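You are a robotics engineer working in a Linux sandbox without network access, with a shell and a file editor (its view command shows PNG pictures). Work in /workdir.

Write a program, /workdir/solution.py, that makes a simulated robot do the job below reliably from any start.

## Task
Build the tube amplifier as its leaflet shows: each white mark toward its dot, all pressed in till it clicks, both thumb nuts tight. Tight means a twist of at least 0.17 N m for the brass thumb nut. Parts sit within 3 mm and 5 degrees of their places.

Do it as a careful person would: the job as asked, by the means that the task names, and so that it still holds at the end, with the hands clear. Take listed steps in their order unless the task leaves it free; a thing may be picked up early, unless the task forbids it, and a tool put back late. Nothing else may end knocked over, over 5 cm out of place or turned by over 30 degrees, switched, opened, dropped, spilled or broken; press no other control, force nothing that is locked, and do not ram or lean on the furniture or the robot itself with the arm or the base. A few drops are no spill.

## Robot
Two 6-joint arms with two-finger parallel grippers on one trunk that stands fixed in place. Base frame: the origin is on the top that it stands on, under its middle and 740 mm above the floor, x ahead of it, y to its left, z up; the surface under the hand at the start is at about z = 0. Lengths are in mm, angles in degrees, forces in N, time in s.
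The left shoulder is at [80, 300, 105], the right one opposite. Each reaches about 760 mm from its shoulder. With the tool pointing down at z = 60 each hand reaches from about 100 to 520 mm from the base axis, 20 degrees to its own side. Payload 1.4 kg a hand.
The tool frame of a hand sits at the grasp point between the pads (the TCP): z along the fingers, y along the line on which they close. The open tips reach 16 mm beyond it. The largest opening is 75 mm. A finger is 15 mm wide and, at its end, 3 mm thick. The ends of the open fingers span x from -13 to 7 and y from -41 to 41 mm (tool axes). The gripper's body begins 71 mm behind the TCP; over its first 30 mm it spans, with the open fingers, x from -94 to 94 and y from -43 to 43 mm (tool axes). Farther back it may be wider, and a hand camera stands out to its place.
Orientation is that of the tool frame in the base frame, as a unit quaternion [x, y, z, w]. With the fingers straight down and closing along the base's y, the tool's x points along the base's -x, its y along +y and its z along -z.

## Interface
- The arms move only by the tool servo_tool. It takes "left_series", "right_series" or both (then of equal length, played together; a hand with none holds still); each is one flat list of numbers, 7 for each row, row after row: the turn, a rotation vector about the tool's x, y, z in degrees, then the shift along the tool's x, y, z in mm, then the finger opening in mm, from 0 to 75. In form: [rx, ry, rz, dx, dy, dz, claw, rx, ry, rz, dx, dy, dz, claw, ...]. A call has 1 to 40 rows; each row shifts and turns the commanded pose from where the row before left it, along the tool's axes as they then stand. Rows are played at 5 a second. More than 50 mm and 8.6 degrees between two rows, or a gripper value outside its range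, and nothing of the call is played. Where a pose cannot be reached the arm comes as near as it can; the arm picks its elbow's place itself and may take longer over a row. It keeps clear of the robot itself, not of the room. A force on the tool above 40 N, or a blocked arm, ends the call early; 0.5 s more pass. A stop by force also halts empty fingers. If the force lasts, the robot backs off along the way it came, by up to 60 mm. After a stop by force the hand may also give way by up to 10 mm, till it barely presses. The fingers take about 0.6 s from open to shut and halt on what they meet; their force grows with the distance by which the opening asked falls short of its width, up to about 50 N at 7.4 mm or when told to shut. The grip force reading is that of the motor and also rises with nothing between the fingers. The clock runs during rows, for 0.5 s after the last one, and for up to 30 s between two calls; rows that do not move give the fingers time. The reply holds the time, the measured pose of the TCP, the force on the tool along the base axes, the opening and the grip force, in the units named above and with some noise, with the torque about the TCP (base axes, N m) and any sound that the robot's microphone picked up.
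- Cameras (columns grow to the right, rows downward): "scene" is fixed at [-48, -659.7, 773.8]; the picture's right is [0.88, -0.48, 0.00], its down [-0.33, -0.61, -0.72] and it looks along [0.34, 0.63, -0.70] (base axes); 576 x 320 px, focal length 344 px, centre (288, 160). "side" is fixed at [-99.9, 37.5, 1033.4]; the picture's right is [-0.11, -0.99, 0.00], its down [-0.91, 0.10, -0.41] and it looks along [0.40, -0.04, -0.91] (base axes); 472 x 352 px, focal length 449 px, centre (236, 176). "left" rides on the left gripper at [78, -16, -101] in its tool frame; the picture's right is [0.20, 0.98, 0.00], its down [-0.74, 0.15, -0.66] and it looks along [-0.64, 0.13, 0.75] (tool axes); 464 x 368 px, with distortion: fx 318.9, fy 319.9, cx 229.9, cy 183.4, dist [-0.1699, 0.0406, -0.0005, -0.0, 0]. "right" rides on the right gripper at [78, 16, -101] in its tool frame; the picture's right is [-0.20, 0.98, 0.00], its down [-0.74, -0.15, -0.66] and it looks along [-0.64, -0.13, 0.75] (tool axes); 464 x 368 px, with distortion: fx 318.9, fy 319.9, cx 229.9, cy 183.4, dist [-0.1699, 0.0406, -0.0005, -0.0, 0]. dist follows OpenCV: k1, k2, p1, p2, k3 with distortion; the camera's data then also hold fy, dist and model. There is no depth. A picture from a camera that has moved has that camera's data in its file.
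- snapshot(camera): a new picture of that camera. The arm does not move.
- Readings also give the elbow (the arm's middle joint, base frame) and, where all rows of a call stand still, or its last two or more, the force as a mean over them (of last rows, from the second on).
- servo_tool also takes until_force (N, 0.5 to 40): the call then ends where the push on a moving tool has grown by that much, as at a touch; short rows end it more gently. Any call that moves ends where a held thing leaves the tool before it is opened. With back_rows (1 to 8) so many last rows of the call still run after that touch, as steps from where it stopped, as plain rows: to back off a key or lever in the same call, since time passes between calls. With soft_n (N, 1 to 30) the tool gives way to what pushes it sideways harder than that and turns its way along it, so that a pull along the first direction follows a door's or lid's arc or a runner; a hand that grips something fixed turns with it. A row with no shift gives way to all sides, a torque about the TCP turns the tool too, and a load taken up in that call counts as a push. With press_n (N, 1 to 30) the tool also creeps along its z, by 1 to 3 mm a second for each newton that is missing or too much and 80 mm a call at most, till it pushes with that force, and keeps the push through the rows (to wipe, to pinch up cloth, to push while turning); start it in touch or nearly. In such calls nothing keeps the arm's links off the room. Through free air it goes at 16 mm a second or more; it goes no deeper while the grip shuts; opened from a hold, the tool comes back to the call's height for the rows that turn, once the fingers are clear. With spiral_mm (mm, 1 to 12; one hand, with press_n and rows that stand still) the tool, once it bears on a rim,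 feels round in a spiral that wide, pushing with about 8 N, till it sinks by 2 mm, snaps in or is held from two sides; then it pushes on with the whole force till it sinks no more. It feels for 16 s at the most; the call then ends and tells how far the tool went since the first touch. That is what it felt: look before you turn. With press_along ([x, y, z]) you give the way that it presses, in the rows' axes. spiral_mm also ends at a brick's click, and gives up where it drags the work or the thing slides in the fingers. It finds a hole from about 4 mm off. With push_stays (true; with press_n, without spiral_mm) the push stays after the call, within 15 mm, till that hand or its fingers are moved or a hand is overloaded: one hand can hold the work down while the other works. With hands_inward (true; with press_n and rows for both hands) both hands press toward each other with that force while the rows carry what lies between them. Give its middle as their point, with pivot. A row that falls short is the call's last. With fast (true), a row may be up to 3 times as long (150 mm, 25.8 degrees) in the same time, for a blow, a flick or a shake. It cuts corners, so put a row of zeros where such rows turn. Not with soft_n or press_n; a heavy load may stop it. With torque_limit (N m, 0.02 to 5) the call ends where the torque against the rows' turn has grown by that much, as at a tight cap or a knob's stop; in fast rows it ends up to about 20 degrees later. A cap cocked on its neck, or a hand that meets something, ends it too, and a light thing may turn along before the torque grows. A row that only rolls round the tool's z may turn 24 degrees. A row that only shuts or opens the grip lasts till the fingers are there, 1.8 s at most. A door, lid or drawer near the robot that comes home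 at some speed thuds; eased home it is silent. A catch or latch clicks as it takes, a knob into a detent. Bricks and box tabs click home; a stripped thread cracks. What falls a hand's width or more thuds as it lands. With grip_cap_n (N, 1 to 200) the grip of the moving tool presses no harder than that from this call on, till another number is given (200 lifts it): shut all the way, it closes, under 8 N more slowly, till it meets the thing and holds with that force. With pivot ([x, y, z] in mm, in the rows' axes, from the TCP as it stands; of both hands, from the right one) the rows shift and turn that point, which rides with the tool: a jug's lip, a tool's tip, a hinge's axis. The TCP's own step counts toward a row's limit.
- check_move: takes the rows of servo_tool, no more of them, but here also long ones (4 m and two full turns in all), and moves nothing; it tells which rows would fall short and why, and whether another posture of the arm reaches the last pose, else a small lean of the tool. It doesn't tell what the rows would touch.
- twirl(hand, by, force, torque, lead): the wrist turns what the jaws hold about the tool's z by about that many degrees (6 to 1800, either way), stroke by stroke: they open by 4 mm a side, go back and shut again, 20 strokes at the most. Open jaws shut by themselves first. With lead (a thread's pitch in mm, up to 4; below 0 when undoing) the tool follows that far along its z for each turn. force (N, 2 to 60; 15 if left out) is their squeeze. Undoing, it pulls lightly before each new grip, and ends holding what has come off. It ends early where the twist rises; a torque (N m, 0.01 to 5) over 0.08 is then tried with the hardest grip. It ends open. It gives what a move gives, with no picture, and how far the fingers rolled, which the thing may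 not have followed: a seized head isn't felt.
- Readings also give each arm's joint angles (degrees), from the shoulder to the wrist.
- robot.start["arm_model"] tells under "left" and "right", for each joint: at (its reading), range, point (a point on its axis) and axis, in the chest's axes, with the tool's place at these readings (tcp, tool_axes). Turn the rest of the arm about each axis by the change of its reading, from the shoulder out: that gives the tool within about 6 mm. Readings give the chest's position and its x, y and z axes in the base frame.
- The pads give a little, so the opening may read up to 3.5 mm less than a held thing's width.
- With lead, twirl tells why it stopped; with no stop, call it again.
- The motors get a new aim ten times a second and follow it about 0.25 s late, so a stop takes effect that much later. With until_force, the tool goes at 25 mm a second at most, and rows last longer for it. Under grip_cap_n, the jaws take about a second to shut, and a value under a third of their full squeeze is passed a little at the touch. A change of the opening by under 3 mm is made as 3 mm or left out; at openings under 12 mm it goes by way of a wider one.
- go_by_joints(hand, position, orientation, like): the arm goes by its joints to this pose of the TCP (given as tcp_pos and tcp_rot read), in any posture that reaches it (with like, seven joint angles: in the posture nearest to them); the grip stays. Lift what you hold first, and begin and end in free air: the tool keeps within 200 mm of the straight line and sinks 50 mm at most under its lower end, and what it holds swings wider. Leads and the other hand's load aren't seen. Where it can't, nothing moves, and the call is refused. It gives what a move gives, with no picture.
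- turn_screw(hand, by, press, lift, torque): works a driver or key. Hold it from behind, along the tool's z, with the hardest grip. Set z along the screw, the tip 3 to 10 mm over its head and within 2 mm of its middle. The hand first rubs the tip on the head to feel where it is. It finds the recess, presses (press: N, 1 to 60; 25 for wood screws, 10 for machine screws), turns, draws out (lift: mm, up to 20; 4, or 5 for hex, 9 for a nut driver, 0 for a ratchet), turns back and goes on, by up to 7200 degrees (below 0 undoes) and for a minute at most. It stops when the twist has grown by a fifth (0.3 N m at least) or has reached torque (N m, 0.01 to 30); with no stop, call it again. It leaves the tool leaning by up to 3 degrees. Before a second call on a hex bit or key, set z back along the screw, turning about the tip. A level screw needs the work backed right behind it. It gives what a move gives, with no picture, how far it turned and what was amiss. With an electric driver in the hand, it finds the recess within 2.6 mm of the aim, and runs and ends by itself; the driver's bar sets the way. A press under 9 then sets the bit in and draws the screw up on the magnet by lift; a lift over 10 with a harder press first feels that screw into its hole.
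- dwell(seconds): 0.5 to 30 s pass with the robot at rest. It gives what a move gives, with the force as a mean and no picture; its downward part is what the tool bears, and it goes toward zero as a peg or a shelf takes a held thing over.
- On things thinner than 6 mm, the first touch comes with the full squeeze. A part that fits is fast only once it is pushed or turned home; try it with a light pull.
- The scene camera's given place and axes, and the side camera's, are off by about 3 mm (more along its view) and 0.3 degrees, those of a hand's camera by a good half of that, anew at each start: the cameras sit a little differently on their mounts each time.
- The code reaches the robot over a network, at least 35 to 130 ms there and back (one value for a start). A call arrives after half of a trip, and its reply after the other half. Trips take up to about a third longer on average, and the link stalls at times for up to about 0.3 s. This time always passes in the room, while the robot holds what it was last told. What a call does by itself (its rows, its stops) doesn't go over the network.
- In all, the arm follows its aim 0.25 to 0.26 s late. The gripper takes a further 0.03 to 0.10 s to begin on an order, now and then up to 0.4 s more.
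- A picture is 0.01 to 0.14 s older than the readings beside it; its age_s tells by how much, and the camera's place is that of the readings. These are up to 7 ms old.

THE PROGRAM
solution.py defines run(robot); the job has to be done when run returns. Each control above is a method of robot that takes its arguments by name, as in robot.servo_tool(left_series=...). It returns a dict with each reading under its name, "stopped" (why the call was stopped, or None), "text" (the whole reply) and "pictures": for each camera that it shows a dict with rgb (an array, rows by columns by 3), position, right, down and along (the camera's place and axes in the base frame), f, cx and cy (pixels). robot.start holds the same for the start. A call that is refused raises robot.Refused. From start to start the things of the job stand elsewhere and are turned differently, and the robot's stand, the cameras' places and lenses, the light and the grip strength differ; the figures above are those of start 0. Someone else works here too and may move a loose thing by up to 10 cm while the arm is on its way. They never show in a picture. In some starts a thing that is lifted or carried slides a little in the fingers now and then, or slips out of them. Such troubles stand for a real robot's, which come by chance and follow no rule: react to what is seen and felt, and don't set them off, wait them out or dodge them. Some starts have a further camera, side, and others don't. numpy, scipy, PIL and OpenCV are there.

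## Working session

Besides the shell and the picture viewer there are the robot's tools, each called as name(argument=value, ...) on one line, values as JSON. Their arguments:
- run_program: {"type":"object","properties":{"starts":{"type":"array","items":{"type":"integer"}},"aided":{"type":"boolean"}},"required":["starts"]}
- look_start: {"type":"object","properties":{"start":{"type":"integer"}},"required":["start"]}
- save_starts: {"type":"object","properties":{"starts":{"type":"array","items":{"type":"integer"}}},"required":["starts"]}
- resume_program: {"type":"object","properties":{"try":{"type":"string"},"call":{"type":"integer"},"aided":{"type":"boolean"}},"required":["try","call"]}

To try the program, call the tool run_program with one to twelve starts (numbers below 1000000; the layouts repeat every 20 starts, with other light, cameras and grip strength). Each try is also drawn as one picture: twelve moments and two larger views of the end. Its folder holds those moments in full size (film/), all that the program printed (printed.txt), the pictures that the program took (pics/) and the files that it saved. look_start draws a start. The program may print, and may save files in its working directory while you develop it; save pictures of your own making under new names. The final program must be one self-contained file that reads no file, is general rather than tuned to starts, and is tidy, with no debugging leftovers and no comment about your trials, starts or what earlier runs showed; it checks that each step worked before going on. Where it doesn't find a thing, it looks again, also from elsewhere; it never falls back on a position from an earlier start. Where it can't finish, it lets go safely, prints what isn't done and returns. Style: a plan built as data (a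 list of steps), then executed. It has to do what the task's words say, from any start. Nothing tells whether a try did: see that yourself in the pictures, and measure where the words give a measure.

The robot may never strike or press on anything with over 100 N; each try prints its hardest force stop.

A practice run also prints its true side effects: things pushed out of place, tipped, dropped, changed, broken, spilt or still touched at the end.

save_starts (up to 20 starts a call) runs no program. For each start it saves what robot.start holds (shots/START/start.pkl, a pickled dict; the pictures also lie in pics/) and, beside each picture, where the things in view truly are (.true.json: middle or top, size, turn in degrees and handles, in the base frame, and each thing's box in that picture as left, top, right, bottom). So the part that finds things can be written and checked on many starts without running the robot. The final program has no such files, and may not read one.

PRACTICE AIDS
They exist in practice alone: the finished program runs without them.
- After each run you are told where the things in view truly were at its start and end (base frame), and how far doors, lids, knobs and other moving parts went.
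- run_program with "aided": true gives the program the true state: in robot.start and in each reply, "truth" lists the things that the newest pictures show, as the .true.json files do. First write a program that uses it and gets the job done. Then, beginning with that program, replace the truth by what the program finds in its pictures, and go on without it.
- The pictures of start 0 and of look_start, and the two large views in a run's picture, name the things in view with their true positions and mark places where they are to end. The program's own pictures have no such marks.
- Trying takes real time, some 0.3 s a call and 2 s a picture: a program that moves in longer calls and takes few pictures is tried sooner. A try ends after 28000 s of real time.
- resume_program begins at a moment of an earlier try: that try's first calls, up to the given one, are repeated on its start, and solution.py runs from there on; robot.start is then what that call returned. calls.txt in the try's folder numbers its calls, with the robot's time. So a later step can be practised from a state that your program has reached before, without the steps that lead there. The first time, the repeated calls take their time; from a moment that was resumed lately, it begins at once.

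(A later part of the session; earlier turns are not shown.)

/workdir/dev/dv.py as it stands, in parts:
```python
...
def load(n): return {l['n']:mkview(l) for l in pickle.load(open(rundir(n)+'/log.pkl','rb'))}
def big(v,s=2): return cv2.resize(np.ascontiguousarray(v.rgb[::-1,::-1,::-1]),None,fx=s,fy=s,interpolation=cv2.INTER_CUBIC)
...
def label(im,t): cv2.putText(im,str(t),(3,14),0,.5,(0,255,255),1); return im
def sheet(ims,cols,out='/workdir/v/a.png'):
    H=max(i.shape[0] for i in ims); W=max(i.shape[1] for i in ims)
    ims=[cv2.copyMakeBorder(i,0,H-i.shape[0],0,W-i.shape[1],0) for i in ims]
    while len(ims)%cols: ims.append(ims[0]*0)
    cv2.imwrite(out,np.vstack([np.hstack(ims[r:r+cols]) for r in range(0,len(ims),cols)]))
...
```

```bash
cd /workdir; cat src/a_base.py src/b_arm.py
```

```text
"""Builds the tube amplifier of the leaflet with two soft arms and their hand cameras.

The arms' readings are off by degrees, so each arm is first calibrated on the chassis, whose
shape is known. Every part is found by its outline, and steered into its place by a picture
that shows the part and the chassis together. Lengths are in mm, angles in degrees.
"""
import itertools
from dataclasses import dataclass, field

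import cv2
import numpy as np
from scipy.spatial.transform import Rotation

UP = np.array([0.0, 0.0, 1.0])
HANDS = ("left", "right")


class Trouble(Exception):
    """A step did not go as it should."""


# ---------------------------------------------------------------- geometry

def turn(vector):
    """The rotation matrix of a rotation vector."""
    return cv2.Rodrigues(np.radians(np.asarray(vector, float)))[0]


def angles(rotation):
    """The rotation vector of a rotation matrix."""
    skew = (rotation - rotation.T)[[2, 0, 1], [1, 2, 0]] / 2
    sine, cosine = np.linalg.norm(skew), (np.trace(rotation) - 1) / 2
    if cosine < -0.9:
        return Rotation.from_matrix(rotation).as_rotvec(degrees=True)
    return np.degrees(skew * (np.arctan2(sine, cosine) / sine if sine > 1e-9 else 1.0))


def frame(place=(0, 0, 0), rotation=np.eye(3)):
    pose = np.eye(4)
    pose[:3, :3], pose[:3, 3] = rotation, place
    return pose


def upright(place, yaw=0.0):
    return frame(place, turn(UP * yaw))


def tool_pose(place, yaw, lean):
    """Fingers down, closing level, and leaning away from the camera's side by lean."""
    return frame(place, turn(UP * yaw) @ turn([0, -lean, 0]) @ np.diag([-1.0, 1.0, -1.0]))


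def inverse(pose):
    return frame(-pose[:3, 3] @ pose[:3, :3], pose[:3, :3].T)


def carry(pose, points):
    return np.asarray(points, float) @ pose[:3, :3].T + pose[:3, 3]


def shifted(pose, shift):
    return frame(pose[:3, 3] + shift, pose[:3, :3])


def nudged(pose, step):
    """The pose shifted by step[:3] and turned about its own origin by step[3:]."""
    return frame(pose[:3, 3] + step[:3], turn(step[3:]) @ pose[:3, :3])


def gap(start, end):
    """The step that nudges start into end."""
    return np.r_[end[:3, 3] - start[:3, 3], angles(end[:3, :3] @ start[:3, :3].T)]


def between(start, end, shift, swing):
    """Poses from start (left out) to end, at most shift and swing apart."""
    step = gap(start, end)
    count = int(max(np.linalg.norm(step[:3]) / shift, np.linalg.norm(step[3:]) / swing)) + 1
    return [nudged(start, step * (i + 1) / count) for i in range(count)]


def wrap(angle):
    return (angle + 180.0) % 360.0 - 180.0


def bearing(vector):
    return float(np.degrees(np.arctan2(vector[1], vector[0])))


def yaw_of(pose):
    """The heading of an upright thing or of a hand whose fingers close level."""
    return wrap(bearing(pose[:3, 1]) - 90.0)


def lean_of(pose):
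    return float(np.degrees(np.arctan2(-pose[2, 0], -pose[2, 2])))


def tilt_of(pose):
    return float(np.degrees(np.arccos(np.clip(pose[2, 2], -1, 1))))


def minimise(misses, values, rounds=4, outlier=3.0):
    """Gauss-Newton on misses that are scaled to their deviations; large ones count less."""
    values = np.array(values, float)
    for done in range(rounds):
        miss = misses(values)
        slopes = np.array([misses(values + step) - miss for step in np.eye(len(values)) * 0.01]).T
        slopes *= 100.0
        weights = outlier / np.maximum(np.abs(miss), outlier) if done else np.ones(len(miss))
        values -= np.linalg.lstsq(slopes * np.sqrt(weights)[:, None], miss * np.sqrt(weights))[0]
    return values


# ---------------------------------------------------------------- the arms

class Chain:
    """The kinematics of one arm, with a model of how its readings err."""

    # Joint offsets, sag of the three pitch joints, shift of the base, camera shift and turn.
    SPREAD = np.array([1.5] * 6 + [1.0] * 3 + [1.5] * 3 + [1.5] * 3 + [0.2] * 3)

    def __init__(self, model, chest):
        self.used = [i for i, axis in enumerate(model["axis"]) if any(axis)]
        self.home = np.array(model["at"])[self.used]
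        self.limits = np.array(model["range"])[self.used]
        self.points = carry(chest, np.array(model["point"])[self.used])
        axes = np.array(model["axis"])[self.used] @ chest[:3, :3].T
        self.axes = axes / np.linalg.norm(axes, axis=1, keepdims=True)
        tool_axes = Rotation.from_matrix(np.array(model["tool_axes"]).T).as_matrix()
        self.tool = chest @ frame(model["tcp"], tool_axes)
        self.home_levers = self.forward(self.home)[1][2, 1:4]
        self.errors = np.zeros(len(self.SPREAD))
        self.guess = self.home

    def forward(self, joints):
        """The tool's pose and its Jacobian."""
        rotation, shift, points, axes = np.eye(3), np.zeros(3), [], []
        for point, axis, angle in zip(self.points, self.axes, joints - self.home):
            points.append(rotation @ point + shift)
            axes.append(rotation @ axis)
            rotation = rotation @ turn(axis * angle)
            shift = points[-1] - rotation @ point
        pose = frame(shift, rotation) @ self.tool
        axes = np.array(axes)
        return pose, np.vstack([np.radians(np.cross(axes, pose[:3, 3] - points)).T, axes.T])

    def solve(self, pose):
        """Joint angles for a pose, whatever their limits, or None."""
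        for start in (self.guess, self.home):
            joints = start.copy()
            for _ in range(25):
                reached, jacobian = self.forward(joints)
                miss = gap(reached, pose)
                if np.abs(miss).max() < 0.02:
                    if self.margin(joints) > 0:
                        self.guess = joints
                    return joints
                step = np.linalg.solve(jacobian.T @ jacobian + 1e-3 * np.eye(6), jacobian.T @ miss)
                joints = joints + step * min(1.0, 20.0 / np.abs(step).max())
        return None

    def margin(self, joints):
        if joints is None:
            return -90.0
        return min((joints - self.limits[:, 0]).min(), (self.limits[:, 1] - joints).min())

    def offsets(self, jacobian, errors):
        offsets = errors[:6].copy()
        offsets[1:4] += errors[6:9] * (self.home_levers - jacobian[2, 1:4]) / np.radians(300.0)
        return offsets

    def correction(self, joints, errors=None):
        """The transform that takes a read pose to the true one."""
        errors = self.errors if errors is None else errors
        read, jacobian = self.forward(joints)
        true = self.forward(joints + self.offsets(jacobian, errors))[0]
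        return shifted(true, errors[9:12]) @ inverse(read)

    def mount(self, nominal, errors=None):
        """The camera's pose in the tool's frame."""
        return nudged(nominal, (self.errors if errors is None else errors)[12:])

    def joints_for(self, pose):
        """What the joints read when the tool truly is at this pose, or None."""
        joints = self.solve(shifted(pose, -self.errors[9:12]))
        if joints is None:
            return None
        return joints - self.offsets(self.forward(joints)[1], self.errors)

    def reaches(self, pose, margin=2.5):
        return self.margin(self.joints_for(pose)) >= margin


class Arm:
    """Moves one hand through true poses."""

    OPEN = 75.0

    def __init__(self, robot, name):
        self.robot, self.name, self.reply = robot, name, robot.start
        chest = frame(self.reply["chest position"], np.array(self.reply["chest axes"]).T)
        self.chain = Chain(robot.start["arm_model"][name], chest)
        self.base = self.chain.points[0]
        self.side = np.sign(self.base[1])
        self.aim = self.reading
        self.claw = self.opening
        self.lens = inverse(self.reading) @ picture_pose(robot.start["pictures"][name])

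    @property
    def reading(self):
        rotation = Rotation.from_quat(self.reply[self.name + "_tcp_rot"]).as_matrix()
        return frame(self.reply[self.name + "_tcp_pos"], rotation)

    @property
    def joints(self):
        return np.array(self.reply[self.name + "_joint angles"])[self.chain.used]

    @property
    def pose(self):
        return self.chain.correction(self.joints) @ self.reading

    @property
    def opening(self):
        return self.reply[self.name + "_opening"]

    @property
    def force(self):
        return np.array(self.reply[self.name + "_contact_force"])

    def as_read(self, pose):
        joints = self.chain.joints_for(pose)
        if joints is None:
            raise Trouble("a pose is out of the %s arm's reach" % self.name)
        return inverse(self.chain.correction(joints)) @ pose

    def play(self, aims, rest=0, **options):
        """Sends commanded poses as rows. Tells why the arm stopped early, if it did."""
        aims = list(aims) + [aims[-1] if len(aims) else self.aim] * rest
        for first in range(0, len(aims), 40):
            rows = []
            for aim in aims[first:first + 40]:
                step = inverse(self.aim) @ aim
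                rows += [*angles(step[:3, :3]), *step[:3, 3], self.claw]
                self.aim = aim
            series = {self.name + "_series": [round(float(value), 4) for value in rows]}
            self.reply = self.robot.servo_tool(**series, **options)
            if self.reply["stopped"] or "press_n" in options or "soft_n" in options:
                self.aim = self.reading
            if self.reply["stopped"]:
                return self.reply["stopped"]
        return None

    def move(self, *poses, step=20.0, swing=6.0, rest=0, **options):
        """Goes through true poses in straight lines."""
        aims = [self.aim]
        for pose in poses:
            aims += between(aims[-1], self.as_read(pose), step, swing)
        return self.play(aims[1:], rest, **options)

    def nudge(self, change, step=20.0, rest=0, **options):
        """Shifts and turns the commanded pose."""
        change = np.r_[change, np.zeros(6 - len(change))]
        return self.play(between(self.aim, nudged(self.aim, change), step, 6.0), rest, **options)

    def settle(self, pose, within=0.8, tries=5):
        """Works against the joints' friction till the hand is at the pose."""
        for _ in range(tries):
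            miss = gap(self.pose, pose)
            if np.linalg.norm(miss[:3]) < within and np.linalg.norm(miss[3:]) < 0.8:
                break
            if self.nudge(miss * [0.8, 0.8, 0.6, 0.6, 0.6, 0.6]):
                break
        return float(np.linalg.norm(gap(self.pose, pose)[:3]))

    def fingers(self, opening, rest=2, **options):
        self.claw = float(np.clip(opening, 0.0, self.OPEN))
        return self.play([], rest, **options)

    def look(self):
        """A picture of the hand's camera, placed by the calibrated readings."""
        picture = self.robot.snapshot(camera=self.name)["pictures"][self.name]
        view = View(picture)
        view.hand, view.joints, view.opening = self.name, self.joints, self.opening
        view.reading = picture_pose(picture) @ inverse(self.lens)
        view.mount = self.chain.mount(self.lens)
        view.pose = self.chain.correction(self.joints) @ view.reading @ view.mount
        return view
```

```bash
cd /workdir; cat src/c_view.py src/d_chassis.py
```

```text
# ---------------------------------------------------------------- pictures and outlines

def picture_pose(picture):
    axes = np.array([picture["right"], picture["down"], picture["along"]]).T
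    return frame(picture["position"], Rotation.from_matrix(axes).as_matrix())


# A finger's corners in the tool's frame: x, distance outward from its pad, z.
FINGER = np.array([(7, 0, 16), (7, 3, 16), (-3, 0, 16), (-3, 3, 16), (7, 0, -20), (7, 10, -20),
                   (-38, 0, -20), (-38, 10, -20), (7, 17, -40), (-58, 17, -40), (-58, 0, -40),
                   (7, 0, -68), (7, 29, -68), (-92, 0, -68), (-92, 36, -62)], float)
RAIL_Z = -68.0


class View:
    """One picture with its camera."""

    def __init__(self, picture):
        self.rgb = np.asarray(picture["rgb"])
        self.image = cv2.GaussianBlur(self.rgb.astype(np.float32), (0, 0), 0.8)
        self.focal = np.array([picture["f"], picture.get("fy", picture["f"])])
        self.centre = np.array([picture["cx"], picture["cy"]])
        self.dist = np.array(picture.get("dist", np.zeros(5)), float)
        self.pose = picture_pose(picture)
        self.hand = self.joints = self.opening = self.reading = self.mount = None
        self.free = None

    @property
    def eye(self):
        return self.pose[:3, 3]

    @property
    def tool(self):
        return self.pose @ inverse(self.mount)

    def bend(self, flat):
        k1, k2, p1, p2, k3 = self.dist
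        x, y = flat[..., 0], flat[..., 1]
        r2 = x * x + y * y
        skew = np.stack([2 * p1 * x * y + p2 * (r2 + 2 * x * x),
                         p1 * (r2 + 2 * y * y) + 2 * p2 * x * y], -1)
        return (1 + r2 * (k1 + r2 * (k2 + r2 * k3)))[..., None], skew

    def pixels(self, points, pose=None):
        pose = self.pose if pose is None else pose
        local = (np.asarray(points, float) - pose[:3, 3]) @ pose[:3, :3]
        flat = np.clip(local[..., :2] / np.maximum(local[..., 2:], 1.0), -1.6, 1.6)
        scale, skew = self.bend(flat)
        return (flat * scale + skew) * self.focal + self.centre

    def rays(self, pixels):
        """Lines of sight in the camera's frame."""
        flat = bent = (np.asarray(pixels, float) - self.centre) / self.focal
        for _ in range(10):
            scale, skew = self.bend(flat)
            flat = (bent - skew) / scale
        return np.concatenate([flat, np.ones_like(flat[..., :1])], -1)

    def at_height(self, pixels, height):
        rays = self.rays(pixels) @ self.pose[:3, :3].T
        return self.eye + rays * (height - self.eye[2]) / np.minimum(rays[..., 2:], -1e-3)

    def finger_mask(self):
        """Which pixels show something else than the hand itself."""
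        mask = np.ones(self.rgb.shape[:2], np.uint8)
        solids = [np.array([(x, y, z) for x in (-94, 7) for y in np.linspace(-75, 75, 13)
                            for z in (RAIL_Z, -110)])]
        for side in (-1, 1):
            corners = (FINGER + [0, self.opening / 2, 0]) * [1, side, 1]
            solids += [corners[:8], corners[4:11], corners[[4, 6, 8, 9, 10, 11, 12, 13, 14]]]
        for solid in solids:
            hull = cv2.convexHull(np.round(self.pixels(solid, self.mount)).astype(np.int32))
            cv2.fillConvexPoly(mask, hull, 0)
        mask[[0, -1]] = mask[:, [0, -1]] = 0
        return cv2.erode(mask, np.ones((7, 7), np.uint8)) > 0

    def shows(self, pixels):
        if self.free is None:
            self.free = self.finger_mask()
        return lookup(self.free, pixels)

    def colours(self, pixels):
        flat = np.asarray(pixels, np.float32).reshape(-1, pixels.shape[-2], 2)
        colours = cv2.remap(self.image, flat, None, cv2.INTER_CUBIC, borderMode=cv2.BORDER_REPLICATE)
        return colours.reshape(*pixels.shape[:-1], 3)

    def edges(self, points, tangents, reach, pose=None):
        """The nearest strong edge across each outline point: its pixel, normal and strength."""
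        start = self.pixels(points, pose)
        along = self.pixels(points + 0.2 * tangents, pose) - start
        along /= np.linalg.norm(along, axis=1, keepdims=True) + 1e-9
        normal = along[:, ::-1] * [1, -1]
        steps = np.arange(-reach - 1.25, reach + 1.3, 0.25)
        line = start[:, None] + normal[:, None] * steps[:, None]
        profile = sum(self.colours(line + k * along[:, None]) for k in (-1.5, 0, 1.5)) / 3
        slope = np.linalg.norm(profile[:, 8:] - profile[:, :-8], axis=2)
        steps = steps[4:-4]
        peak = (slope[:, 1:-1] >= slope[:, :-2]) & (slope[:, 1:-1] >= slope[:, 2:])
        merit = peak * slope[:, 1:-1] / (1 + (steps[1:-1] / (0.7 * reach)) ** 2)
        best = merit.argmax(1)
        rows = np.arange(len(best))
        level = profile[rows, best + 5].mean(1)
        strength = peak[rows, best] * slope[rows, best + 1] / (12 + 0.12 * level)
        return start + normal * steps[best + 1, None], normal, strength


def lookup(table, pixels):
    """A table's entries at pixels; those outside get its border's."""
    x = np.clip(np.rint(pixels[..., 0]), 0, table.shape[1] - 1).astype(int)
    y = np.clip(np.rint(pixels[..., 1]), 0, table.shape[0] - 1).astype(int)
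    return table[y, x]


def arc(centre, radius, middle=0.0, half=180.0, spacing=3.0):
    """Points and tangents of a level arc."""
    count = max(4, int(np.radians(2 * half) * radius / spacing))
    turns = np.radians(middle + half * (2 * (np.arange(count) + 0.5) / count - 1))
    x, y, zero = np.cos(turns), np.sin(turns), np.zeros(count)
    return np.c_[centre[0] + radius * x, centre[1] + radius * y, centre[2] + zero, -y, x, zero]


def stroke(start, end, spacing=3.0):
    """Points and tangents of a straight line."""
    start, end = np.array(start, float), np.array(end, float)
    length = np.linalg.norm(end - start)
    count = max(1, int(length / spacing))
    points = start + (end - start) * ((np.arange(count) + 0.5) / count)[:, None]
    return np.c_[points, np.tile((end - start) / length, (count, 1))]


def flanks(eye, centre, radius, low, high, spacing=3.0):
    """The two sides of an upright cylinder as the eye sees them."""
    toward = eye[:2] - centre[:2]
    half = np.degrees(np.arccos(min(1.0, radius / np.linalg.norm(toward))))
    sides = [np.r_[centre[:2], 0] + turn(UP * (bearing(toward) + s * half))[:, 0] * radius
             for s in (-1, 1)]
    return np.vstack([stroke(side + UP * low, side + UP * high, spacing) for side in sides])


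def near_rim(eye, centre, radius, half=80.0, spacing=3.0):
    return arc(centre, radius, bearing(eye[:2] - centre[:2]), half, spacing)


def far_rim(eye, centre, radius, half=85.0, spacing=3.0):
    return arc(centre, radius, bearing(eye[:2] - centre[:2]) + 180, half, spacing)


def hidden(eye, points, pillars):
    """Which points lie behind upright cylinders (x, y, radius, low, high)."""
    covered = np.zeros(points.shape[:-1], bool)
    sight = points - eye
    square = (sight[..., :2] ** 2).sum(-1) + 1e-9
    for x, y, radius, low, high in pillars:
        nearest = sight[..., :2] @ ([x, y] - eye[:2]) / square
        spread = nearest ** 2 - (np.sum(([x, y] - eye[:2]) ** 2) - radius ** 2) / square
        half = np.sqrt(np.maximum(spread, 0))
        enter, leave = np.maximum(nearest - half, 0), np.minimum(nearest + half, 1)
        first, last = eye[2] + sight[..., 2] * enter, eye[2] + sight[..., 2] * leave
        covered |= ((leave > enter) & (np.minimum(first, last) < high)
                    & (np.maximum(first, last) > low))
    return covered


@dataclass
class Fit:
    pose: np.ndarray
    support: float = 0.0
    count: int = 0
    weight: np.ndarray = None


def fit_outline(view, pose, outline, spread, reaches, pillars=(), spots=None, prior=None):
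    """Moves a thing from pose till its outline lies on the picture's edges.

    outline(eye) gives points and tangents in the thing's frame. spread tells how far the thing
    may lie from the prior pose: six deviations, or a whitening matrix. spots pairs points of
    the thing with the pixels that may show them.
    """
    prior = pose if prior is None else prior
    whiten = np.diag(1 / np.asarray(spread, float)) if np.ndim(spread) == 1 else spread
    marks, blobs = spots if spots and len(spots[1]) else (np.zeros((0, 3)), np.zeros((1, 2)))
    fit = Fit(pose)
    for reach in reaches:
        shape = outline(carry(inverse(fit.pose), view.eye))
        points = carry(fit.pose, shape[:, :3])
        seen = view.shows(view.pixels(points)) & ~hidden(view.eye, points, pillars)
        if seen.sum() < 8:
            return Fit(pose)
        found, normal, strength = view.edges(points[seen], shape[seen, 3:] @ fit.pose[:3, :3].T,
                                             reach)
        trust = np.clip(strength - 0.3, 0, 1)
        apart = np.linalg.norm(view.pixels(carry(fit.pose, marks))[:, None] - blobs, axis=2)
        close = apart.min(1) < 1.5 * reach
        model = np.vstack([shape[seen, :3], marks[close], marks[close]])
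        found = np.vstack([found] + [blobs[apart.argmin(1)[close]]] * 2)
        normal = np.vstack([normal, np.repeat(np.eye(2), close.sum(), 0)])
        trust = np.r_[trust, np.full(2 * close.sum(), 10.0)]

        def misses(moved):
            return ((view.pixels(carry(moved, model)) - found) * normal).sum(1)

        steps = np.eye(6) * 0.01
        slopes = np.array([misses(nudged(fit.pose, step)) for step in steps]).T
        slopes = (slopes - misses(fit.pose)[:, None]) / 0.01
        for _ in range(5):
            miss = misses(fit.pose)
            weights = trust / (1 + (miss / (0.25 * reach)) ** 2) / (0.4 + 0.2 * reach) ** 2
            fit.weight = slopes.T @ (slopes * weights[:, None])
            pull = slopes.T @ (weights * miss) + whiten.T @ whiten @ gap(prior, fit.pose)
            fit.pose = nudged(fit.pose, -np.linalg.solve(fit.weight + whiten.T @ whiten, pull))
        on_edge = (np.abs(misses(fit.pose)) < 1.0) & (trust > 0.2)
        fit.count = int(on_edge.sum())
        fit.support = float(on_edge.mean())
    return fit


def white_dots(view):
    """The pixels of small white spots on a reddish ground."""
    light = view.image.min(2)
    ground = cv2.morphologyEx(light, cv2.MORPH_OPEN,
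                              cv2.getStructuringElement(cv2.MORPH_ELLIPSE, (25, 25)))
    ground = np.minimum(ground, cv2.medianBlur(light.astype(np.uint8), 31))
    peak = cv2.dilate(light, np.ones((5, 5), np.uint8))
    bright = (light > (peak + ground) / 2) & (peak > 1.5 * ground + 20)
    dots = []
    for x, y, w, h, area in cv2.connectedComponentsWithStats(bright.astype(np.uint8))[2][1:]:
        window = np.s_[y - 3:y + h + 3, x - 3:x + w + 3]
        if (not 8 <= area <= 450 or area < 0.58 * w * h or max(w, h) > 2.4 * min(w, h)
                or min(x, y) < 3 or light[window].shape != (h + 6, w + 6)):
            continue
        patch = view.image[window]
        ring = np.r_[patch[0], patch[-1], patch[:, 0], patch[:, -1]]
        around, top = np.median(ring, 0), light[window].max()
        if (around[0] < 1.1 * around[1]
                or np.percentile(ring.min(1), 92) > 0.7 * around.min() + 0.3 * top):
            continue
        mass = np.clip((light[window] - around.min()) / (top - around.min()) * 2.5 - 0.75, 0, 1)
        rows, columns = np.mgrid[window]
        dots.append([(mass * columns).sum() / mass.sum(), (mass * rows).sum() / mass.sum()])
    return np.array(dots).reshape(-1, 2)


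# ---------------------------------------------------------------- the chassis

# The kit's measures. The chassis' frame lies on its top at the middle socket, x to the rear.
MAT_Z, RACK_Z, DECK_Z = 9.0, 25.5, 61.0
DOTS = np.array([(32, 115, 0), (39, 40, 0), (39, -40, 0), (32, -115, 0), (-21, 65, 0), (-21, 0, 0),
                 (-21, -65, 0), (-42.5, 125, 0), (-42.5, -125, 0)], float)
SOCKETS = [(60, 115), (60, 40), (60, -40), (60, -115), (0, 65), (0, 0), (0, -65)]
COLLARS = [(-61.3, 56), (-61.3, 0), (-61.3, -56)]
SHAFTS = [(-63, 125), (-63, -125)]
POSTS = [(0, 125), (0, -125)]
SOCKET_R, SOCKET_Z = 16.75, 14.6
FLANGE_R, FLANGE_Z, COLLAR_R, COLLAR_Z = 16.05, 6.6, 11.3, 18.9
POST_R, POST_Z, STUD_R, STUD_Z = 6.8, 110.0, 3.0, 125.0


def chassis_outline(eye, covered=()):
    """The edges of the sockets, collars and posts; covered names those that hold a part."""
    shapes = []
    for socket in SOCKETS:
        shapes += [near_rim(eye, np.r_[socket, 0], SOCKET_R, 70),
                   flanks(eye, np.array(socket), SOCKET_R, 2, SOCKET_Z - 2)]
        if socket not in covered:
            shapes.append(far_rim(eye, np.r_[socket, SOCKET_Z], SOCKET_R))
    shapes += [near_rim(eye, np.r_[collar, FLANGE_Z], FLANGE_R, 100) for collar in COLLARS]
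    shapes += [flanks(eye, np.array(post), POST_R, 8, POST_Z - 5, 8) for post in POSTS]
    return np.vstack(shapes)


def chassis_guesses(view, dots):
    """Poses of the chassis that put three or more of its dots on dots in the picture."""
    flat = view.at_height(dots, DECK_Z)
    near = np.linalg.norm(flat - view.eye, axis=1) < 480
    dots, seen, known = dots[near], flat[near, :2] @ [1, 1j], DOTS[:, :2] @ [1, 1j]
    matches = {}
    for i, j in itertools.combinations(range(len(seen)), 2):
        for a, b in itertools.permutations(range(len(known)), 2):
            factor = (seen[i] - seen[j]) / (known[a] - known[b])
            if abs(abs(factor) - 1) > 0.3 or abs(np.angle(factor, deg=True)) > 50:
                continue
            origin = seen[i] - factor * known[a]
            apart = np.abs((known * factor + origin)[:, None] - seen)
            pairs = tuple((k, apart[k].argmin()) for k in np.flatnonzero(apart.min(1) < 11))
            if len(pairs) >= 3:
                matches[pairs] = upright([origin.real, origin.imag, DECK_Z],
                                         np.angle(factor, deg=True))
    guesses = []
    for pairs in sorted(matches, key=len, reverse=True)[:25]:
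        marks, blobs = (list(indices) for indices in zip(*pairs))

        def misses(step):
            moved = view.pixels(carry(nudged(matches[pairs], step), DOTS[marks]))
            return np.r_[(moved - dots[blobs]).ravel() / 0.5, step / [99, 99, 20, 4, 4, 99]]

        step = minimise(misses, np.zeros(6), 6, 1.0)
        pose = nudged(matches[pairs], step)
        apart = np.linalg.norm(view.pixels(carry(pose, DOTS))[:, None] - dots, axis=2).min(1)
        if tilt_of(pose) < 12:
            guesses.append(((apart < 1.5).sum() - np.abs(misses(step)).sum() / 50, pose))
    return [pose for _, pose in sorted(guesses, key=lambda guess: -guess[0])[:3]]


def find_chassis(view, pillars=(), covered=()):
    """The chassis' pose as this view has it, with no earlier knowledge; or None."""
    dots = white_dots(view)
    fits = [fit_outline(view, pose, lambda eye: chassis_outline(eye, covered),
                        [30, 30, 20, 4, 4, 10], (5, 3, 2), pillars, (DOTS, dots))
            for pose in chassis_guesses(view, dots)]
    fits = [fit for fit in fits if fit.support > 0.55 and fit.count > 70]
    return max(fits, key=lambda fit: fit.count, default=None)


def calibrate(arms, sightings):
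    """Fits the arms' error models and the chassis' pose to views of the chassis."""
    size = len(Chain.SPREAD)
    first = sightings[0][0].pose @ sightings[0][1]

    def misses(values):
        chassis = upright([*values[-3:-1], DECK_Z], values[-1])
        errors = dict(zip(HANDS, values[:-3].reshape(2, size)))
        parts = [errors[hand] / Chain.SPREAD for hand in HANDS]
        for view, seen in sightings:
            arm, error = arms[view.hand], errors[view.hand]
            camera = (arm.chain.correction(view.joints, error) @ view.reading
                      @ arm.chain.mount(arm.lens, error))
            parts.append(gap(camera, chassis @ inverse(seen)) / ([0.7] * 3 + [0.18] * 3))
        return np.concatenate(parts)

    start = np.r_[[*arms["left"].chain.errors, *arms["right"].chain.errors], first[:2, 3],
                  yaw_of(first)]
    values = minimise(misses, start)
    for hand, errors in zip(HANDS, values[:-3].reshape(2, size)):
        arms[hand].chain.errors = errors
    return upright([*values[-3:-1], DECK_Z], values[-1])
```

```bash
cd /workdir; cat dev/x0.py dev/x2.py dev/hooks.py dev/dv.py build.sh
```

```text
def truth(robot, name, near):
    c = [t for t in robot.start['truth'] if t['name'].endswith(name)]
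    t = min(c, key=lambda t: np.linalg.norm(np.array(t['centre'][:2]) - near)); return np.array(t['centre']), t['yaw'] + 90
def prepare(robot):
    arms = {h: Arm(robot, h) for h in HANDS}; S = []
    for a in arms.values():
        s = a.side; a.move(tool_pose([370, s * 296, 170], 0, 10), tool_pose([260, s * 290, 215], 0, 14))
    for a in arms.values():
        s = a.side
        for (x, y, z), yaw, lean in [((250, 60, 215), 10, 16), ((260, 20, 170), 0, 10), ((300, 10, 165), 50, 12), ((330, 20, 165), -20, 16), ((240, 100, 150), 30, 2), ((230, 200, 200), 45, 12)]:
            a.move(tool_pose([x, s * y - 30, z], -s * yaw, lean), rest=1); v = a.look(); f = find_chassis(v)
            say(a.name, v.n, f and (f.count, round(f.support, 2), f.pose[:3, 3]))
            if f: S.append((v, inverse(v.pose) @ f.pose))
        a.move(tool_pose([250, s * 270, 210], 0, 14))
    C = calibrate(arms, S); say(C[:3, 3], yaw_of(C), *[a.chain.errors for a in arms.values()])
    G = np.array([gap(arms[v.hand].chain.correction(v.joints) @ v.reading @ arms[v.hand].chain.mount(arms[v.hand].lens), C @ inverse(s)) for v, s in S]); say(G)
    _pickle.dump((C, {h: a.chain.errors for h, a in arms.items()}), open('cal.pkl', 'wb'))
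    return arms, C

def tr(robot, C, name, near):
    p, yaw = truth(robot, name, near); T = C @ inverse(upright([357, -30, 61], 0))
    return carry(T, [p[0], p[1], 0]), yaw + yaw_of(C)
def tsay(robot, name, near):
    robot.snapshot(camera='side')
    c = [t for t in robot.truth if t['name'].endswith(name)]
    if c: t = min(c, key=lambda t: np.linalg.norm(np.array(t['centre'][:2]) - near)); say('   truth', t['name'], t['centre'], t['yaw'], t['tilt'], t['foot_top_z'])
def track(a, C, covered=()):
    v = a.look(); f = fit_outline(v, C, lambda e: chassis_outline(e, covered), [2, 2, 1.5, .4, .4, .5], (8, 5, 3, 2), (), (DOTS, white_dots(v)))
    return v, f
def run(robot):
    arms, C = prepare(robot); a = arms['right']; b = arms['left']
    jobs = [('transformer', (420, -333), 25.5, 44, 44, 16, (60, -115), 14.6, 13.5), ('capacitor', (420, -408), 25.5, 46, 34, 22, (60, -40), 14.6, 13.5), ('power tube', (420, -258), 25.5, 50, 30, 16, (0, -65), 14.6, 13.5), ('rectifier tube', (345, -258), 25.5, 60, 30, 20, (0, 0), 14.6, 13.5), ('small tube', (345, -333), 9, 40, 21, 10, (-61.3, -56), 19, 0), ('shield', (265, -333), 9, 40, 24, 10, (-61.3, -56), 66, 0), ('knob', (265, -408), 9, 21, 24, 8, (-63, -125), 22, 0)]
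    b.move(tool_pose([230, 200, 210], -60, 35), tool_pose([210, 60, 190], -90, 50))
    for name, near, z0, gz, w, lean, sock, seat, spig in jobs:
        p, yaw = tr(robot, C, name, near); part = upright(p + UP * z0, yaw)
        if name in ('small tube', 'shield'): part = upright(p + UP * z0, 0)
        G = tool_pose([0, 0, gz], 0, lean); g = part @ G
        a.claw = min(75, w + 24)
        a.move(tool_pose([300, near[1], 200], 0, 15), shifted(g, UP * max(60, 140 - g[2, 3])), shifted(g, UP * 35), rest=1); a.look()
        a.move(g, step=8); say(name, 'settle', a.settle(g)); a.look()
        a.fingers(0, 5); hold = inverse(a.pose) @ part; say(' closed', a.opening, a.reply['right_finger_force'], gap(g, a.pose)); a.look()
        a.move(shifted(g, UP * 25), step=5); a.move(shifted(g, UP * max(60, 140 - g[2, 3])), rest=1); a.look()
        a.move(tool_pose([270, -280, 215], 0, lean + 4), tool_pose([200, -110, 215], 0, lean + 4), rest=1); b.look(); a.look()
        H = upright([*sock, seat + spig + 6])
        tgt = C @ H @ inverse(hold)
        a.move(tool_pose([270, -90, 245], 0, 30), tool_pose([tgt[0, 3] - 15, tgt[1, 3], max(tgt[2, 3] + 25, 180 if seat < 20 else 160)], 0, lean + 9), tgt, rest=1)
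        for i in range(2):
            v, f = track(a, C); tgt = f.pose @ H @ inverse(hold); say(' track', v.n, f.count, round(f.support, 2), gap(C, f.pose), 'miss', gap(v.tool, tgt)); a.settle(tgt)
        tsay(robot, name, carry(C, [*sock, 0])[:2]); a.look()
        down = a.aim[:3, :3].T @ -UP; z = a.pose[2, 3]
        a.nudge([0, 0, -(spig + 6 if spig else 14)], step=2, until_force=8); say(' down', a.pose[2, 3] - z, a.force, a.reply['stopped']); a.look()
        a.play([], 10, press_n=25, press_along=down.tolist(), spiral_mm=4); say(' press', a.pose[2, 3] - z, a.force, a.reply['stopped']); a.look()
        tsay(robot, name, carry(C, [*sock, 0])[:2])
        a.fingers(w + 14, 3); a.look(); up = a.pose
        a.move(shifted(up, UP * 20), step=8); a.move(tool_pose([up[0, 3] - 15, up[1, 3], max(up[2, 3] + 55, 180)], 0, lean + 10), tool_pose([270, -90, 245], 0, 30), tool_pose([240, -200, 225], 0, 20))
        tsay(robot, name, carry(C, [*sock, 0])[:2])


# ---- development only
import pickle as _pickle, sys as _sys, time as _time
np.set_printoptions(suppress=True, linewidth=220, precision=1)
_LOG = []
_OUT = [None]
def say(*a):
    if _OUT[0] is None: _OUT[0] = open('out.txt', 'w')
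    print(*a, file=_OUT[0], flush=True)
class _Robot:
    def __init__(s, r): s.r = r; s.start = r.start; s.Refused = r.Refused; s.n = 0; s.truth = r.start.get('truth'); s.calls = open('io.txt', 'w')
    def __getattr__(s, name):
        f = getattr(s.r, name)
        def call(**k):
            r = f(**k); s.n += 1
            if r.get('truth'): s.truth = r['truth']
            h = 'left' if 'left_series' in k else 'right' if 'right_series' in k else k.get('hand')
            extra = [l for l in r['text'].split('\n') if not l.startswith(('left_', 'right_', 'chest', 't:', 'taken', 'left joints', 'right joints'))]
            if h and name != 'check_move':
                print(s.n, r['t'], name[:5], h, len(k.get(h + '_series', [])) // 7, {a: (np.round(b, 2).tolist()) for a, b in k.items() if 'series' not in a and a != 'hand'}, r[h + '_tcp_pos'], 'F', r[h + '_contact_force'], 'M', r[h + '_wrist_torque'], 'g', r[h + '_opening'], r[h + '_finger_force'], *extra, file=s.calls, flush=True)
            else: print(s.n, name, k.get('camera', ''), *extra, file=s.calls, flush=True)
            return r
        return call
_look = Arm.look
def _look2(s):
    v = _look(s); v.n = s.robot.n
    _LOG.append(dict(n=v.n, hand=v.hand, joints=v.joints, opening=v.opening, reading=v.reading, mount=v.mount, pose=v.pose.copy(), rgb=v.rgb, truth=s.robot.truth, notes={}))
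    v.log = _LOG[-1]
    return v
Arm.look = _look2
_run = run
def run(robot):
    t0 = _time.time(); r = _Robot(robot)
    try: _run(r)
    finally:
        _pickle.dump(_LOG, open('log.pkl', 'wb')); say('real', round(_time.time() - t0), 'calls', r.n)
import pickle, glob, sys, time
from lib import *
np.set_printoptions(suppress=True,linewidth=220,precision=2)
PIC=dict(f=318.9,fy=319.9,cx=229.9,cy=183.4,dist=[-0.1699,0.0406,-0.0005,0,0],right=[1,0,0],down=[0,1,0],along=[0,0,1],position=[0,0,0])
def rundir(n): return sorted(glob.glob('/workdir/runs/%03d_*'%int(n)))[0]
def mkview(l):
    v=View(dict(PIC,rgb=l['rgb']))
    for k in('n','hand','joints','opening','reading','mount','pose','truth','notes'): setattr(v,k,l[k])
    return v
def load(n): return {l['n']:mkview(l) for l in pickle.load(open(rundir(n)+'/log.pkl','rb'))}
def big(v,s=2): return cv2.resize(np.ascontiguousarray(v.rgb[::-1,::-1,::-1]),None,fx=s,fy=s,interpolation=cv2.INTER_CUBIC)
def dots(im,px,col=(0,255,255),r=1):
    s=im.shape[1]/464
    for u in px: cv2.circle(im,(int(((463.5-u[0])*s-.5)*16),int(((367.5-u[1])*s-.5)*16)),int(16*r),col,-1,cv2.LINE_AA,4)
    return im
def label(im,t): cv2.putText(im,str(t),(3,14),0,.5,(0,255,255),1); return im
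def sheet(ims,cols,out='/workdir/v/a.png'):
    H=max(i.shape[0] for i in ims); W=max(i.shape[1] for i in ims)
    ims=[cv2.copyMakeBorder(i,0,H-i.shape[0],0,W-i.shape[1],0) for i in ims]
    while len(ims)%cols: ims.append(ims[0]*0)
    cv2.imwrite(out,np.vstack([np.hstack(ims[r:r+cols]) for r in range(0,len(ims),cols)]))
class FakeRobot:
    def __init__(s,n=0): s.start=pickle.load(open(f'/workdir/shots/{n}/start.pkl','rb'))
#!/bin/bash
# build.sh [files after src/[a-y]*.py]; "final" = no hooks
cd /workdir
if [ "$1" = final ]; then cat src/[a-z]_*.py > solution.py; else cat src/[a-y]_*.py "${@:-src/z_run.py}" dev/hooks.py > solution.py; fi
cat src/[a-y]_*.py > dev/lib.py; python3 -m py_compile solution.py
```

```bash
cd /workdir; grep -n -i -E "press_n|until_force|sound|click|thud" runs/007_start8/io.txt | cut -c1-520; sed -n 1,6p runs/007_start8/io.txt | cut -c1-300; cat runs/007_start8/printed.txt | tail -5
```

```text
61:61 76.8 servo right 10 {'until_force': 8} [414.3, -143.0, 136.3] F [0.2, 0.1, -2.7] M [-0.03, -0.02, 0.0] g 45.8 52.1 stopped in row 3 (right hand): the force on the tool changed by as much as was asked; the commanded pose now lies on the row's line, as far along as the tool got
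63:63 94.6 servo right 10 {'press_n': 25, 'press_along': [0.35, -0.06, 0.94], 'spiral_mm': 4} [413.3, -142.5, 134.6] F [-5.4, -3.0, 4.6] M [-0.06, 0.08, -0.07] g 45.8 51.5 the right tool went since the first touch: [-0.3, -0.1, -0.1]
99:99 132.5 servo right 10 {'until_force': 8} [413.8, -64.1, 137.1] F [-0.1, -0.4, -0.8] M [0.01, 0.06, 0.02] g 33.8 51.8 stopped in row 10 (right hand): the force on the tool changed by as much as was asked; the commanded pose now lies on the row's line, as far along as the tool got
101:101 139.2 servo right 10 {'press_n': 25, 'press_along': [0.4, -0.05, 0.91], 'spiral_mm': 4} [414.0, -65.5, 129.7] F [0.0, 1.2, -1.4] M [-0.11, 0.06, -0.01] g 33.8 52.1 the right tool went since the first touch: [0.0, -0.3, -7.6] stopped in row 10 (right hand): it sank and bears again, or is held from two sides; the commanded pose is now the measured one
138:138 174.7 servo right 10 {'until_force': 8} [355.3, -91.4, 142.7] F [-4.8, -3.2, -3.4] M [0.04, -0.09, -0.05] g 28.8 51.8 stopped in row 6 (right hand): the force on the tool changed by as much as was asked; the commanded pose now lies on the row's line, as far along as the tool got
140:140 181.6 servo right 10 {'press_n': 25, 'press_along': [0.3, -0.05, 0.95], 'spiral_mm': 4} [354.8, -88.0, 128.7] F [5.0, 5.7, 5.7] M [-0.99, 0.54, -0.14] g 28.5 51.6 the right tool went since the first touch: [-0.3, 3.2, -14.5] heard: snap stopped in row 10 (right hand): it sank and bears again, or is held from two sides; the commanded pose is now the measured one
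172:172 212.4 servo right 10 {'until_force': 8} [354.6, -22.2, 141.9] F [2.8, 3.4, 1.5] M [-0.01, 0.07, -0.03] g 28.8 52.1 stopped in row 10 (right hand): the force on the tool changed by as much as was asked; the commanded pose now lies on the row's line, as far along as the tool got
174:174 218.7 servo right 10 {'press_n': 25, 'press_along': [0.34, -0.05, 0.94], 'spiral_mm': 4} [353.6, -22.5, 139.0] F [3.3, 6.8, 4.4] M [-1.43, 0.54, -0.29] g 28.8 51.9 the right tool went since the first touch: [-0.7, 1.0, -2.5] heard: snap stopped in row 10 (right hand): it sank and bears again, or is held from two sides; the commanded pose is now the measured one
211:211 253.8 servo right 8 {'until_force': 8} [289.9, -78.3, 119.1] F [0.6, 0.8, 0.8] M [-0.04, 0.01, 0.01] g 19.3 52.5
213:213 260.1 servo right 10 {'press_n': 25, 'press_along': [0.19, -0.06, 0.98], 'spiral_mm': 4} [290.2, -77.8, 104.2] F [3.0, 5.4, 2.6] M [-0.33, 0.11, -0.03] g 19.3 52.7 the right tool went since the first touch: [-0.2, 0.6, -1.2] heard: snap stopped in row 10 (right hand): it sank and bears again, or is held from two sides; the commanded pose is now the measured one
242:242 288.6 servo right 8 {'until_force': 8} [292.6, -79.7, 162.1] F [1.1, 1.4, 0.8] M [-0.05, -0.04, 0.0] g 26.9 52.0
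244:244 298.9 servo right 10 {'press_n': 25, 'press_along': [0.18, -0.05, 0.98], 'spiral_mm': 4} [292.1, -79.2, 110.9] F [0.0, 0.4, 0.5] M [-0.03, 0.05, 0.03] g 26.9 52.3 the right tool went since the first touch: [-0.3, 0.7, -10.8] stopped in row 10 (right hand): it sank and bears again, or is held from two sides; the commanded pose is now the measured one
278:278 333.2 servo right 8 {'until_force': 8} [292.0, -150.4, 114.1] F [-1.9, -0.9, -0.8] M [-0.03, -0.02, -0.04] g 25.1 52.2 stopped in row 4 (right hand): the force on the tool changed by as much as was asked; the commanded pose now lies on the row's line, as far along as the tool got
280:280 341.9 servo right 10 {'press_n': 25, 'press_along': [0.14, -0.06, 0.99], 'spiral_mm': 4} [317.0, -143.8, 103.0] F [-0.5, -0.6, 0.1] M [-0.04, -0.06, 0.02] g 25.1 51.7 the right tool went since the first touch: [25.1, 6.5, -13.5] stopped in row 10 (right hand): it sank and bears again, or is held from two sides; the commanded pose is now the measured one
1 2.6 servo left 10 {} [262.1, 289.9, 214.4] F [0.8, 0.9, 0.9] M [0.01, -0.06, 0.02] g 75.0 0.1
2 4.9 servo right 9 {} [262.7, -289.9, 215.3] F [1.7, -0.9, 0.0] M [0.04, -0.03, 0.01] g 75.0 0.1
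3 8.5 servo left 15 {} [249.4, 30.3, 214.7] F [-2.4, 3.6, -4.2] M [-0.08, -0.01, 0.03] g 75.0 0.0
4 snapshot left
5 10.2 servo left 5 {} [260.7, -9.2, 170.1] F [-1.4, 2.2, -1.6] M [0.04, -0.03, 0.0] g 75.0 0.1
6 snapshot left
```

```bash
cd /workdir/dev; python3 -c "
from dv import *
V=load(7)
print([(n,v.hand[0],round(v.opening)) for n,v in V.items()])
"; cat ../shots/0/pics/000_scene.true.json | head -c 1500
```

```text
[(4, 'l', 75), (6, 'l', 75), (8, 'l', 75), (10, 'l', 75), (12, 'l', 75), (14, 'l', 75), (17, 'r', 75), (19, 'r', 75), (21, 'r', 75), (23, 'r', 75), (25, 'r', 75), (27, 'r', 75), (31, 'r', 68), (38, 'r', 68), (40, 'r', 46), (43, 'r', 46), (45, 'l', 75), (46, 'r', 46), (48, 'r', 46), (54, 'r', 46), (60, 'r', 46), (62, 'r', 46), (64, 'r', 46), (67, 'r', 58), (72, 'r', 58), (78, 'r', 58), (80, 'r', 34), (83, 'r', 34), (85, 'l', 75), (86, 'r', 34), (88, 'r', 34), (94, 'r', 34), (98, 'r', 34), (100, 'r', 34), (102, 'r', 34), (105, 'r', 48), (110, 'r', 54), (117, 'r', 54), (119, 'r', 29), (122, 'r', 29), (124, 'l', 75), (125, 'r', 29), (127, 'r', 29), (133, 'r', 29), (137, 'r', 29), (139, 'r', 29), (141, 'r', 28), (144, 'r', 44), (149, 'r', 54), (154, 'r', 54), (156, 'r', 29), (159, 'r', 29), (161, 'l', 75), (162, 'r', 29), (164, 'r', 29), (167, 'r', 29), (171, 'r', 29), (173, 'r', 29), (175, 'r', 29), (178, 'r', 44), (183, 'r', 44), (190, 'r', 44), (192, 'r', 19), (195, 'r', 19), (197, 'l', 75), (198, 'r', 19), (200, 'r', 19), (206, 'r', 19), (210, 'r', 19), (212, 'r', 19), (214, 'r', 19), (217, 'r', 35), (222, 'r', 48), (227, 'r', 48), (229, 'r', 27), (232, 'r', 27), (234, 'l', 75), (235, 'r', 27), (237, 'r', 27), (239, 'r', 27), (241, 'r', 27), (243, 'r', 27), (245, 'r', 27), (248, 'r', 38), (253, 'r', 48), (260, 'r', 48), (262, 'r', 25), (265, 'r', 25),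 (267, 'l', 75), (268, 'r', 25), (270, 'r', 25), (273, 'r', 25), (277, 'r', 25), (279, 'r', 25), (281, 'r', 25), (284, 'r', 38)]
{"time_s": 0.0, "things": [{"name": "amplifier chassis", "centre": [355.0, -30.0, 97.0], "size": [344.0, 194.0, 177.0], "yaw": -90.0, "tilt": 0, "foot_top_z": [9.0, 186.0], "box": [253, 100, 365, 219]}, {"name": "guard bar", "centre": [203.0, -30.0, 24.0], "size": [284.0, 40.0, 5.0], "yaw": -90.0, "tilt": 0, "foot_top_z": [21.0, 26.0], "box": [236, 151, 273, 206]}, {"name": "output transformer", "centre": [420.0, 348.0, 47.0], "size": [46.0, 46.0, 72.0], "yaw": -73.0, "tilt": 0, "foot_top_z": [12.0, 83.0], "box": [262, 80, 274, 102]}, {"name": "can capacitor", "centre": [420.0, 273.0, 49.0], "size": [35.0, 35.0, 76.0], "yaw": -87.0, "tilt": 0, "foot_top_z": [12.0, 87.0], "box": [274, 91, 284, 110]}, {"name": "red-based power tube", "centre": [420.0, 198.0, 58.0], "size": [33.0, 33.0, 94.0], "yaw": -101.0, "tilt": 0, "foot_top_z": [12.0, 105.0], "box": [284, 99, 294, 122]}, {"name": "control knob", "centre": [265.0, 348.0, 20.0], "size": [28.0, 28.0, 22.0], "yaw": -115.0, "tilt": 0, "foot_top_z": [9.0, 31.0], "box": [229, 105, 236, 115]}, {"name": "output transformer", "centre": [420.0, -333.0, 47.0], "size": [46.0, 46.0, 72.0], "yaw": -68.0, "tilt": 0, "foot_top_z": [12.0, 83.0], "box": [375, 209, 404, 240]}, {"name": "can capacitor", "centre": [420.0, -408.0, 49.0], "size": [35.0, 35.0, 76.0], "yaw": -82.0, "tilt": 0, "foot_top_z": [12.0, 87.0], "box": [400, 233, 421, 259]}, {"name": "red-based power tube", "centre": [420.0, -258.0, 58.0], "size": [33.0, 33.0, 94.0], "yaw": 
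```

```bash
cd /workdir/dev; python3 -c "
from dv import *
V=load(7)
sheet([label(big(V[n],1.4),n) for n in (31,38,40,43,45,54,64,67,85)],3)
sheet([label(big(V[n],1.4),n) for n in (72,78,83,94,102,105,124,133,141)],3,'../v/b.png')
"; sed -n '244,250p;280,288p' ../runs/007_start8/io.txt | cut -c1-260
```

```text
244 298.9 servo right 10 {'press_n': 25, 'press_along': [0.18, -0.05, 0.98], 'spiral_mm': 4} [292.1, -79.2, 110.9] F [0.0, 0.4, 0.5] M [-0.03, 0.05, 0.03] g 26.9 52.3 the right tool went since the first touch: [-0.3, 0.7, -10.8] stopped in row 10 (right hand):
245 snapshot right
246 snapshot side
247 300.2 servo right 3 {} [292.1, -79.4, 109.7] F [0.4, -0.5, -0.3] M [-0.01, 0.06, -0.03] g 38.0 0.0
248 snapshot right
249 301.4 servo right 3 {} [293.1, -78.8, 125.5] F [-0.8, -1.1, -1.3] M [0.0, -0.03, 0.01] g 38.0 0.0
250 304.6 servo right 13 {} [247.5, -189.4, 229.0] F [-0.9, 1.3, -0.4] M [-0.01, -0.08, -0.1] g 38.0 0.0
280 341.9 servo right 10 {'press_n': 25, 'press_along': [0.14, -0.06, 0.99], 'spiral_mm': 4} [317.0, -143.8, 103.0] F [-0.5, -0.6, 0.1] M [-0.04, -0.06, 0.02] g 25.1 51.7 the right tool went since the first touch: [25.1, 6.5, -13.5] stopped in row 10 (right ha
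281 snapshot right
282 snapshot side
283 343.4 servo right 3 {} [315.7, -144.8, 102.5] F [-1.7, -1.3, 1.1] M [0.05, -0.22, -0.04] g 38.0 0.0
284 snapshot right
285 344.6 servo right 3 {} [312.6, -145.7, 116.8] F [-1.3, -1.8, -2.6] M [0.03, -0.02, 0.03] g 38.0 0.1
286 348.2 servo right 15 {} [250.0, -188.6, 227.6] F [1.5, 1.7, 2.6] M [-0.03, 0.01, -0.04] g 38.0 0.0
287 snapshot side
```

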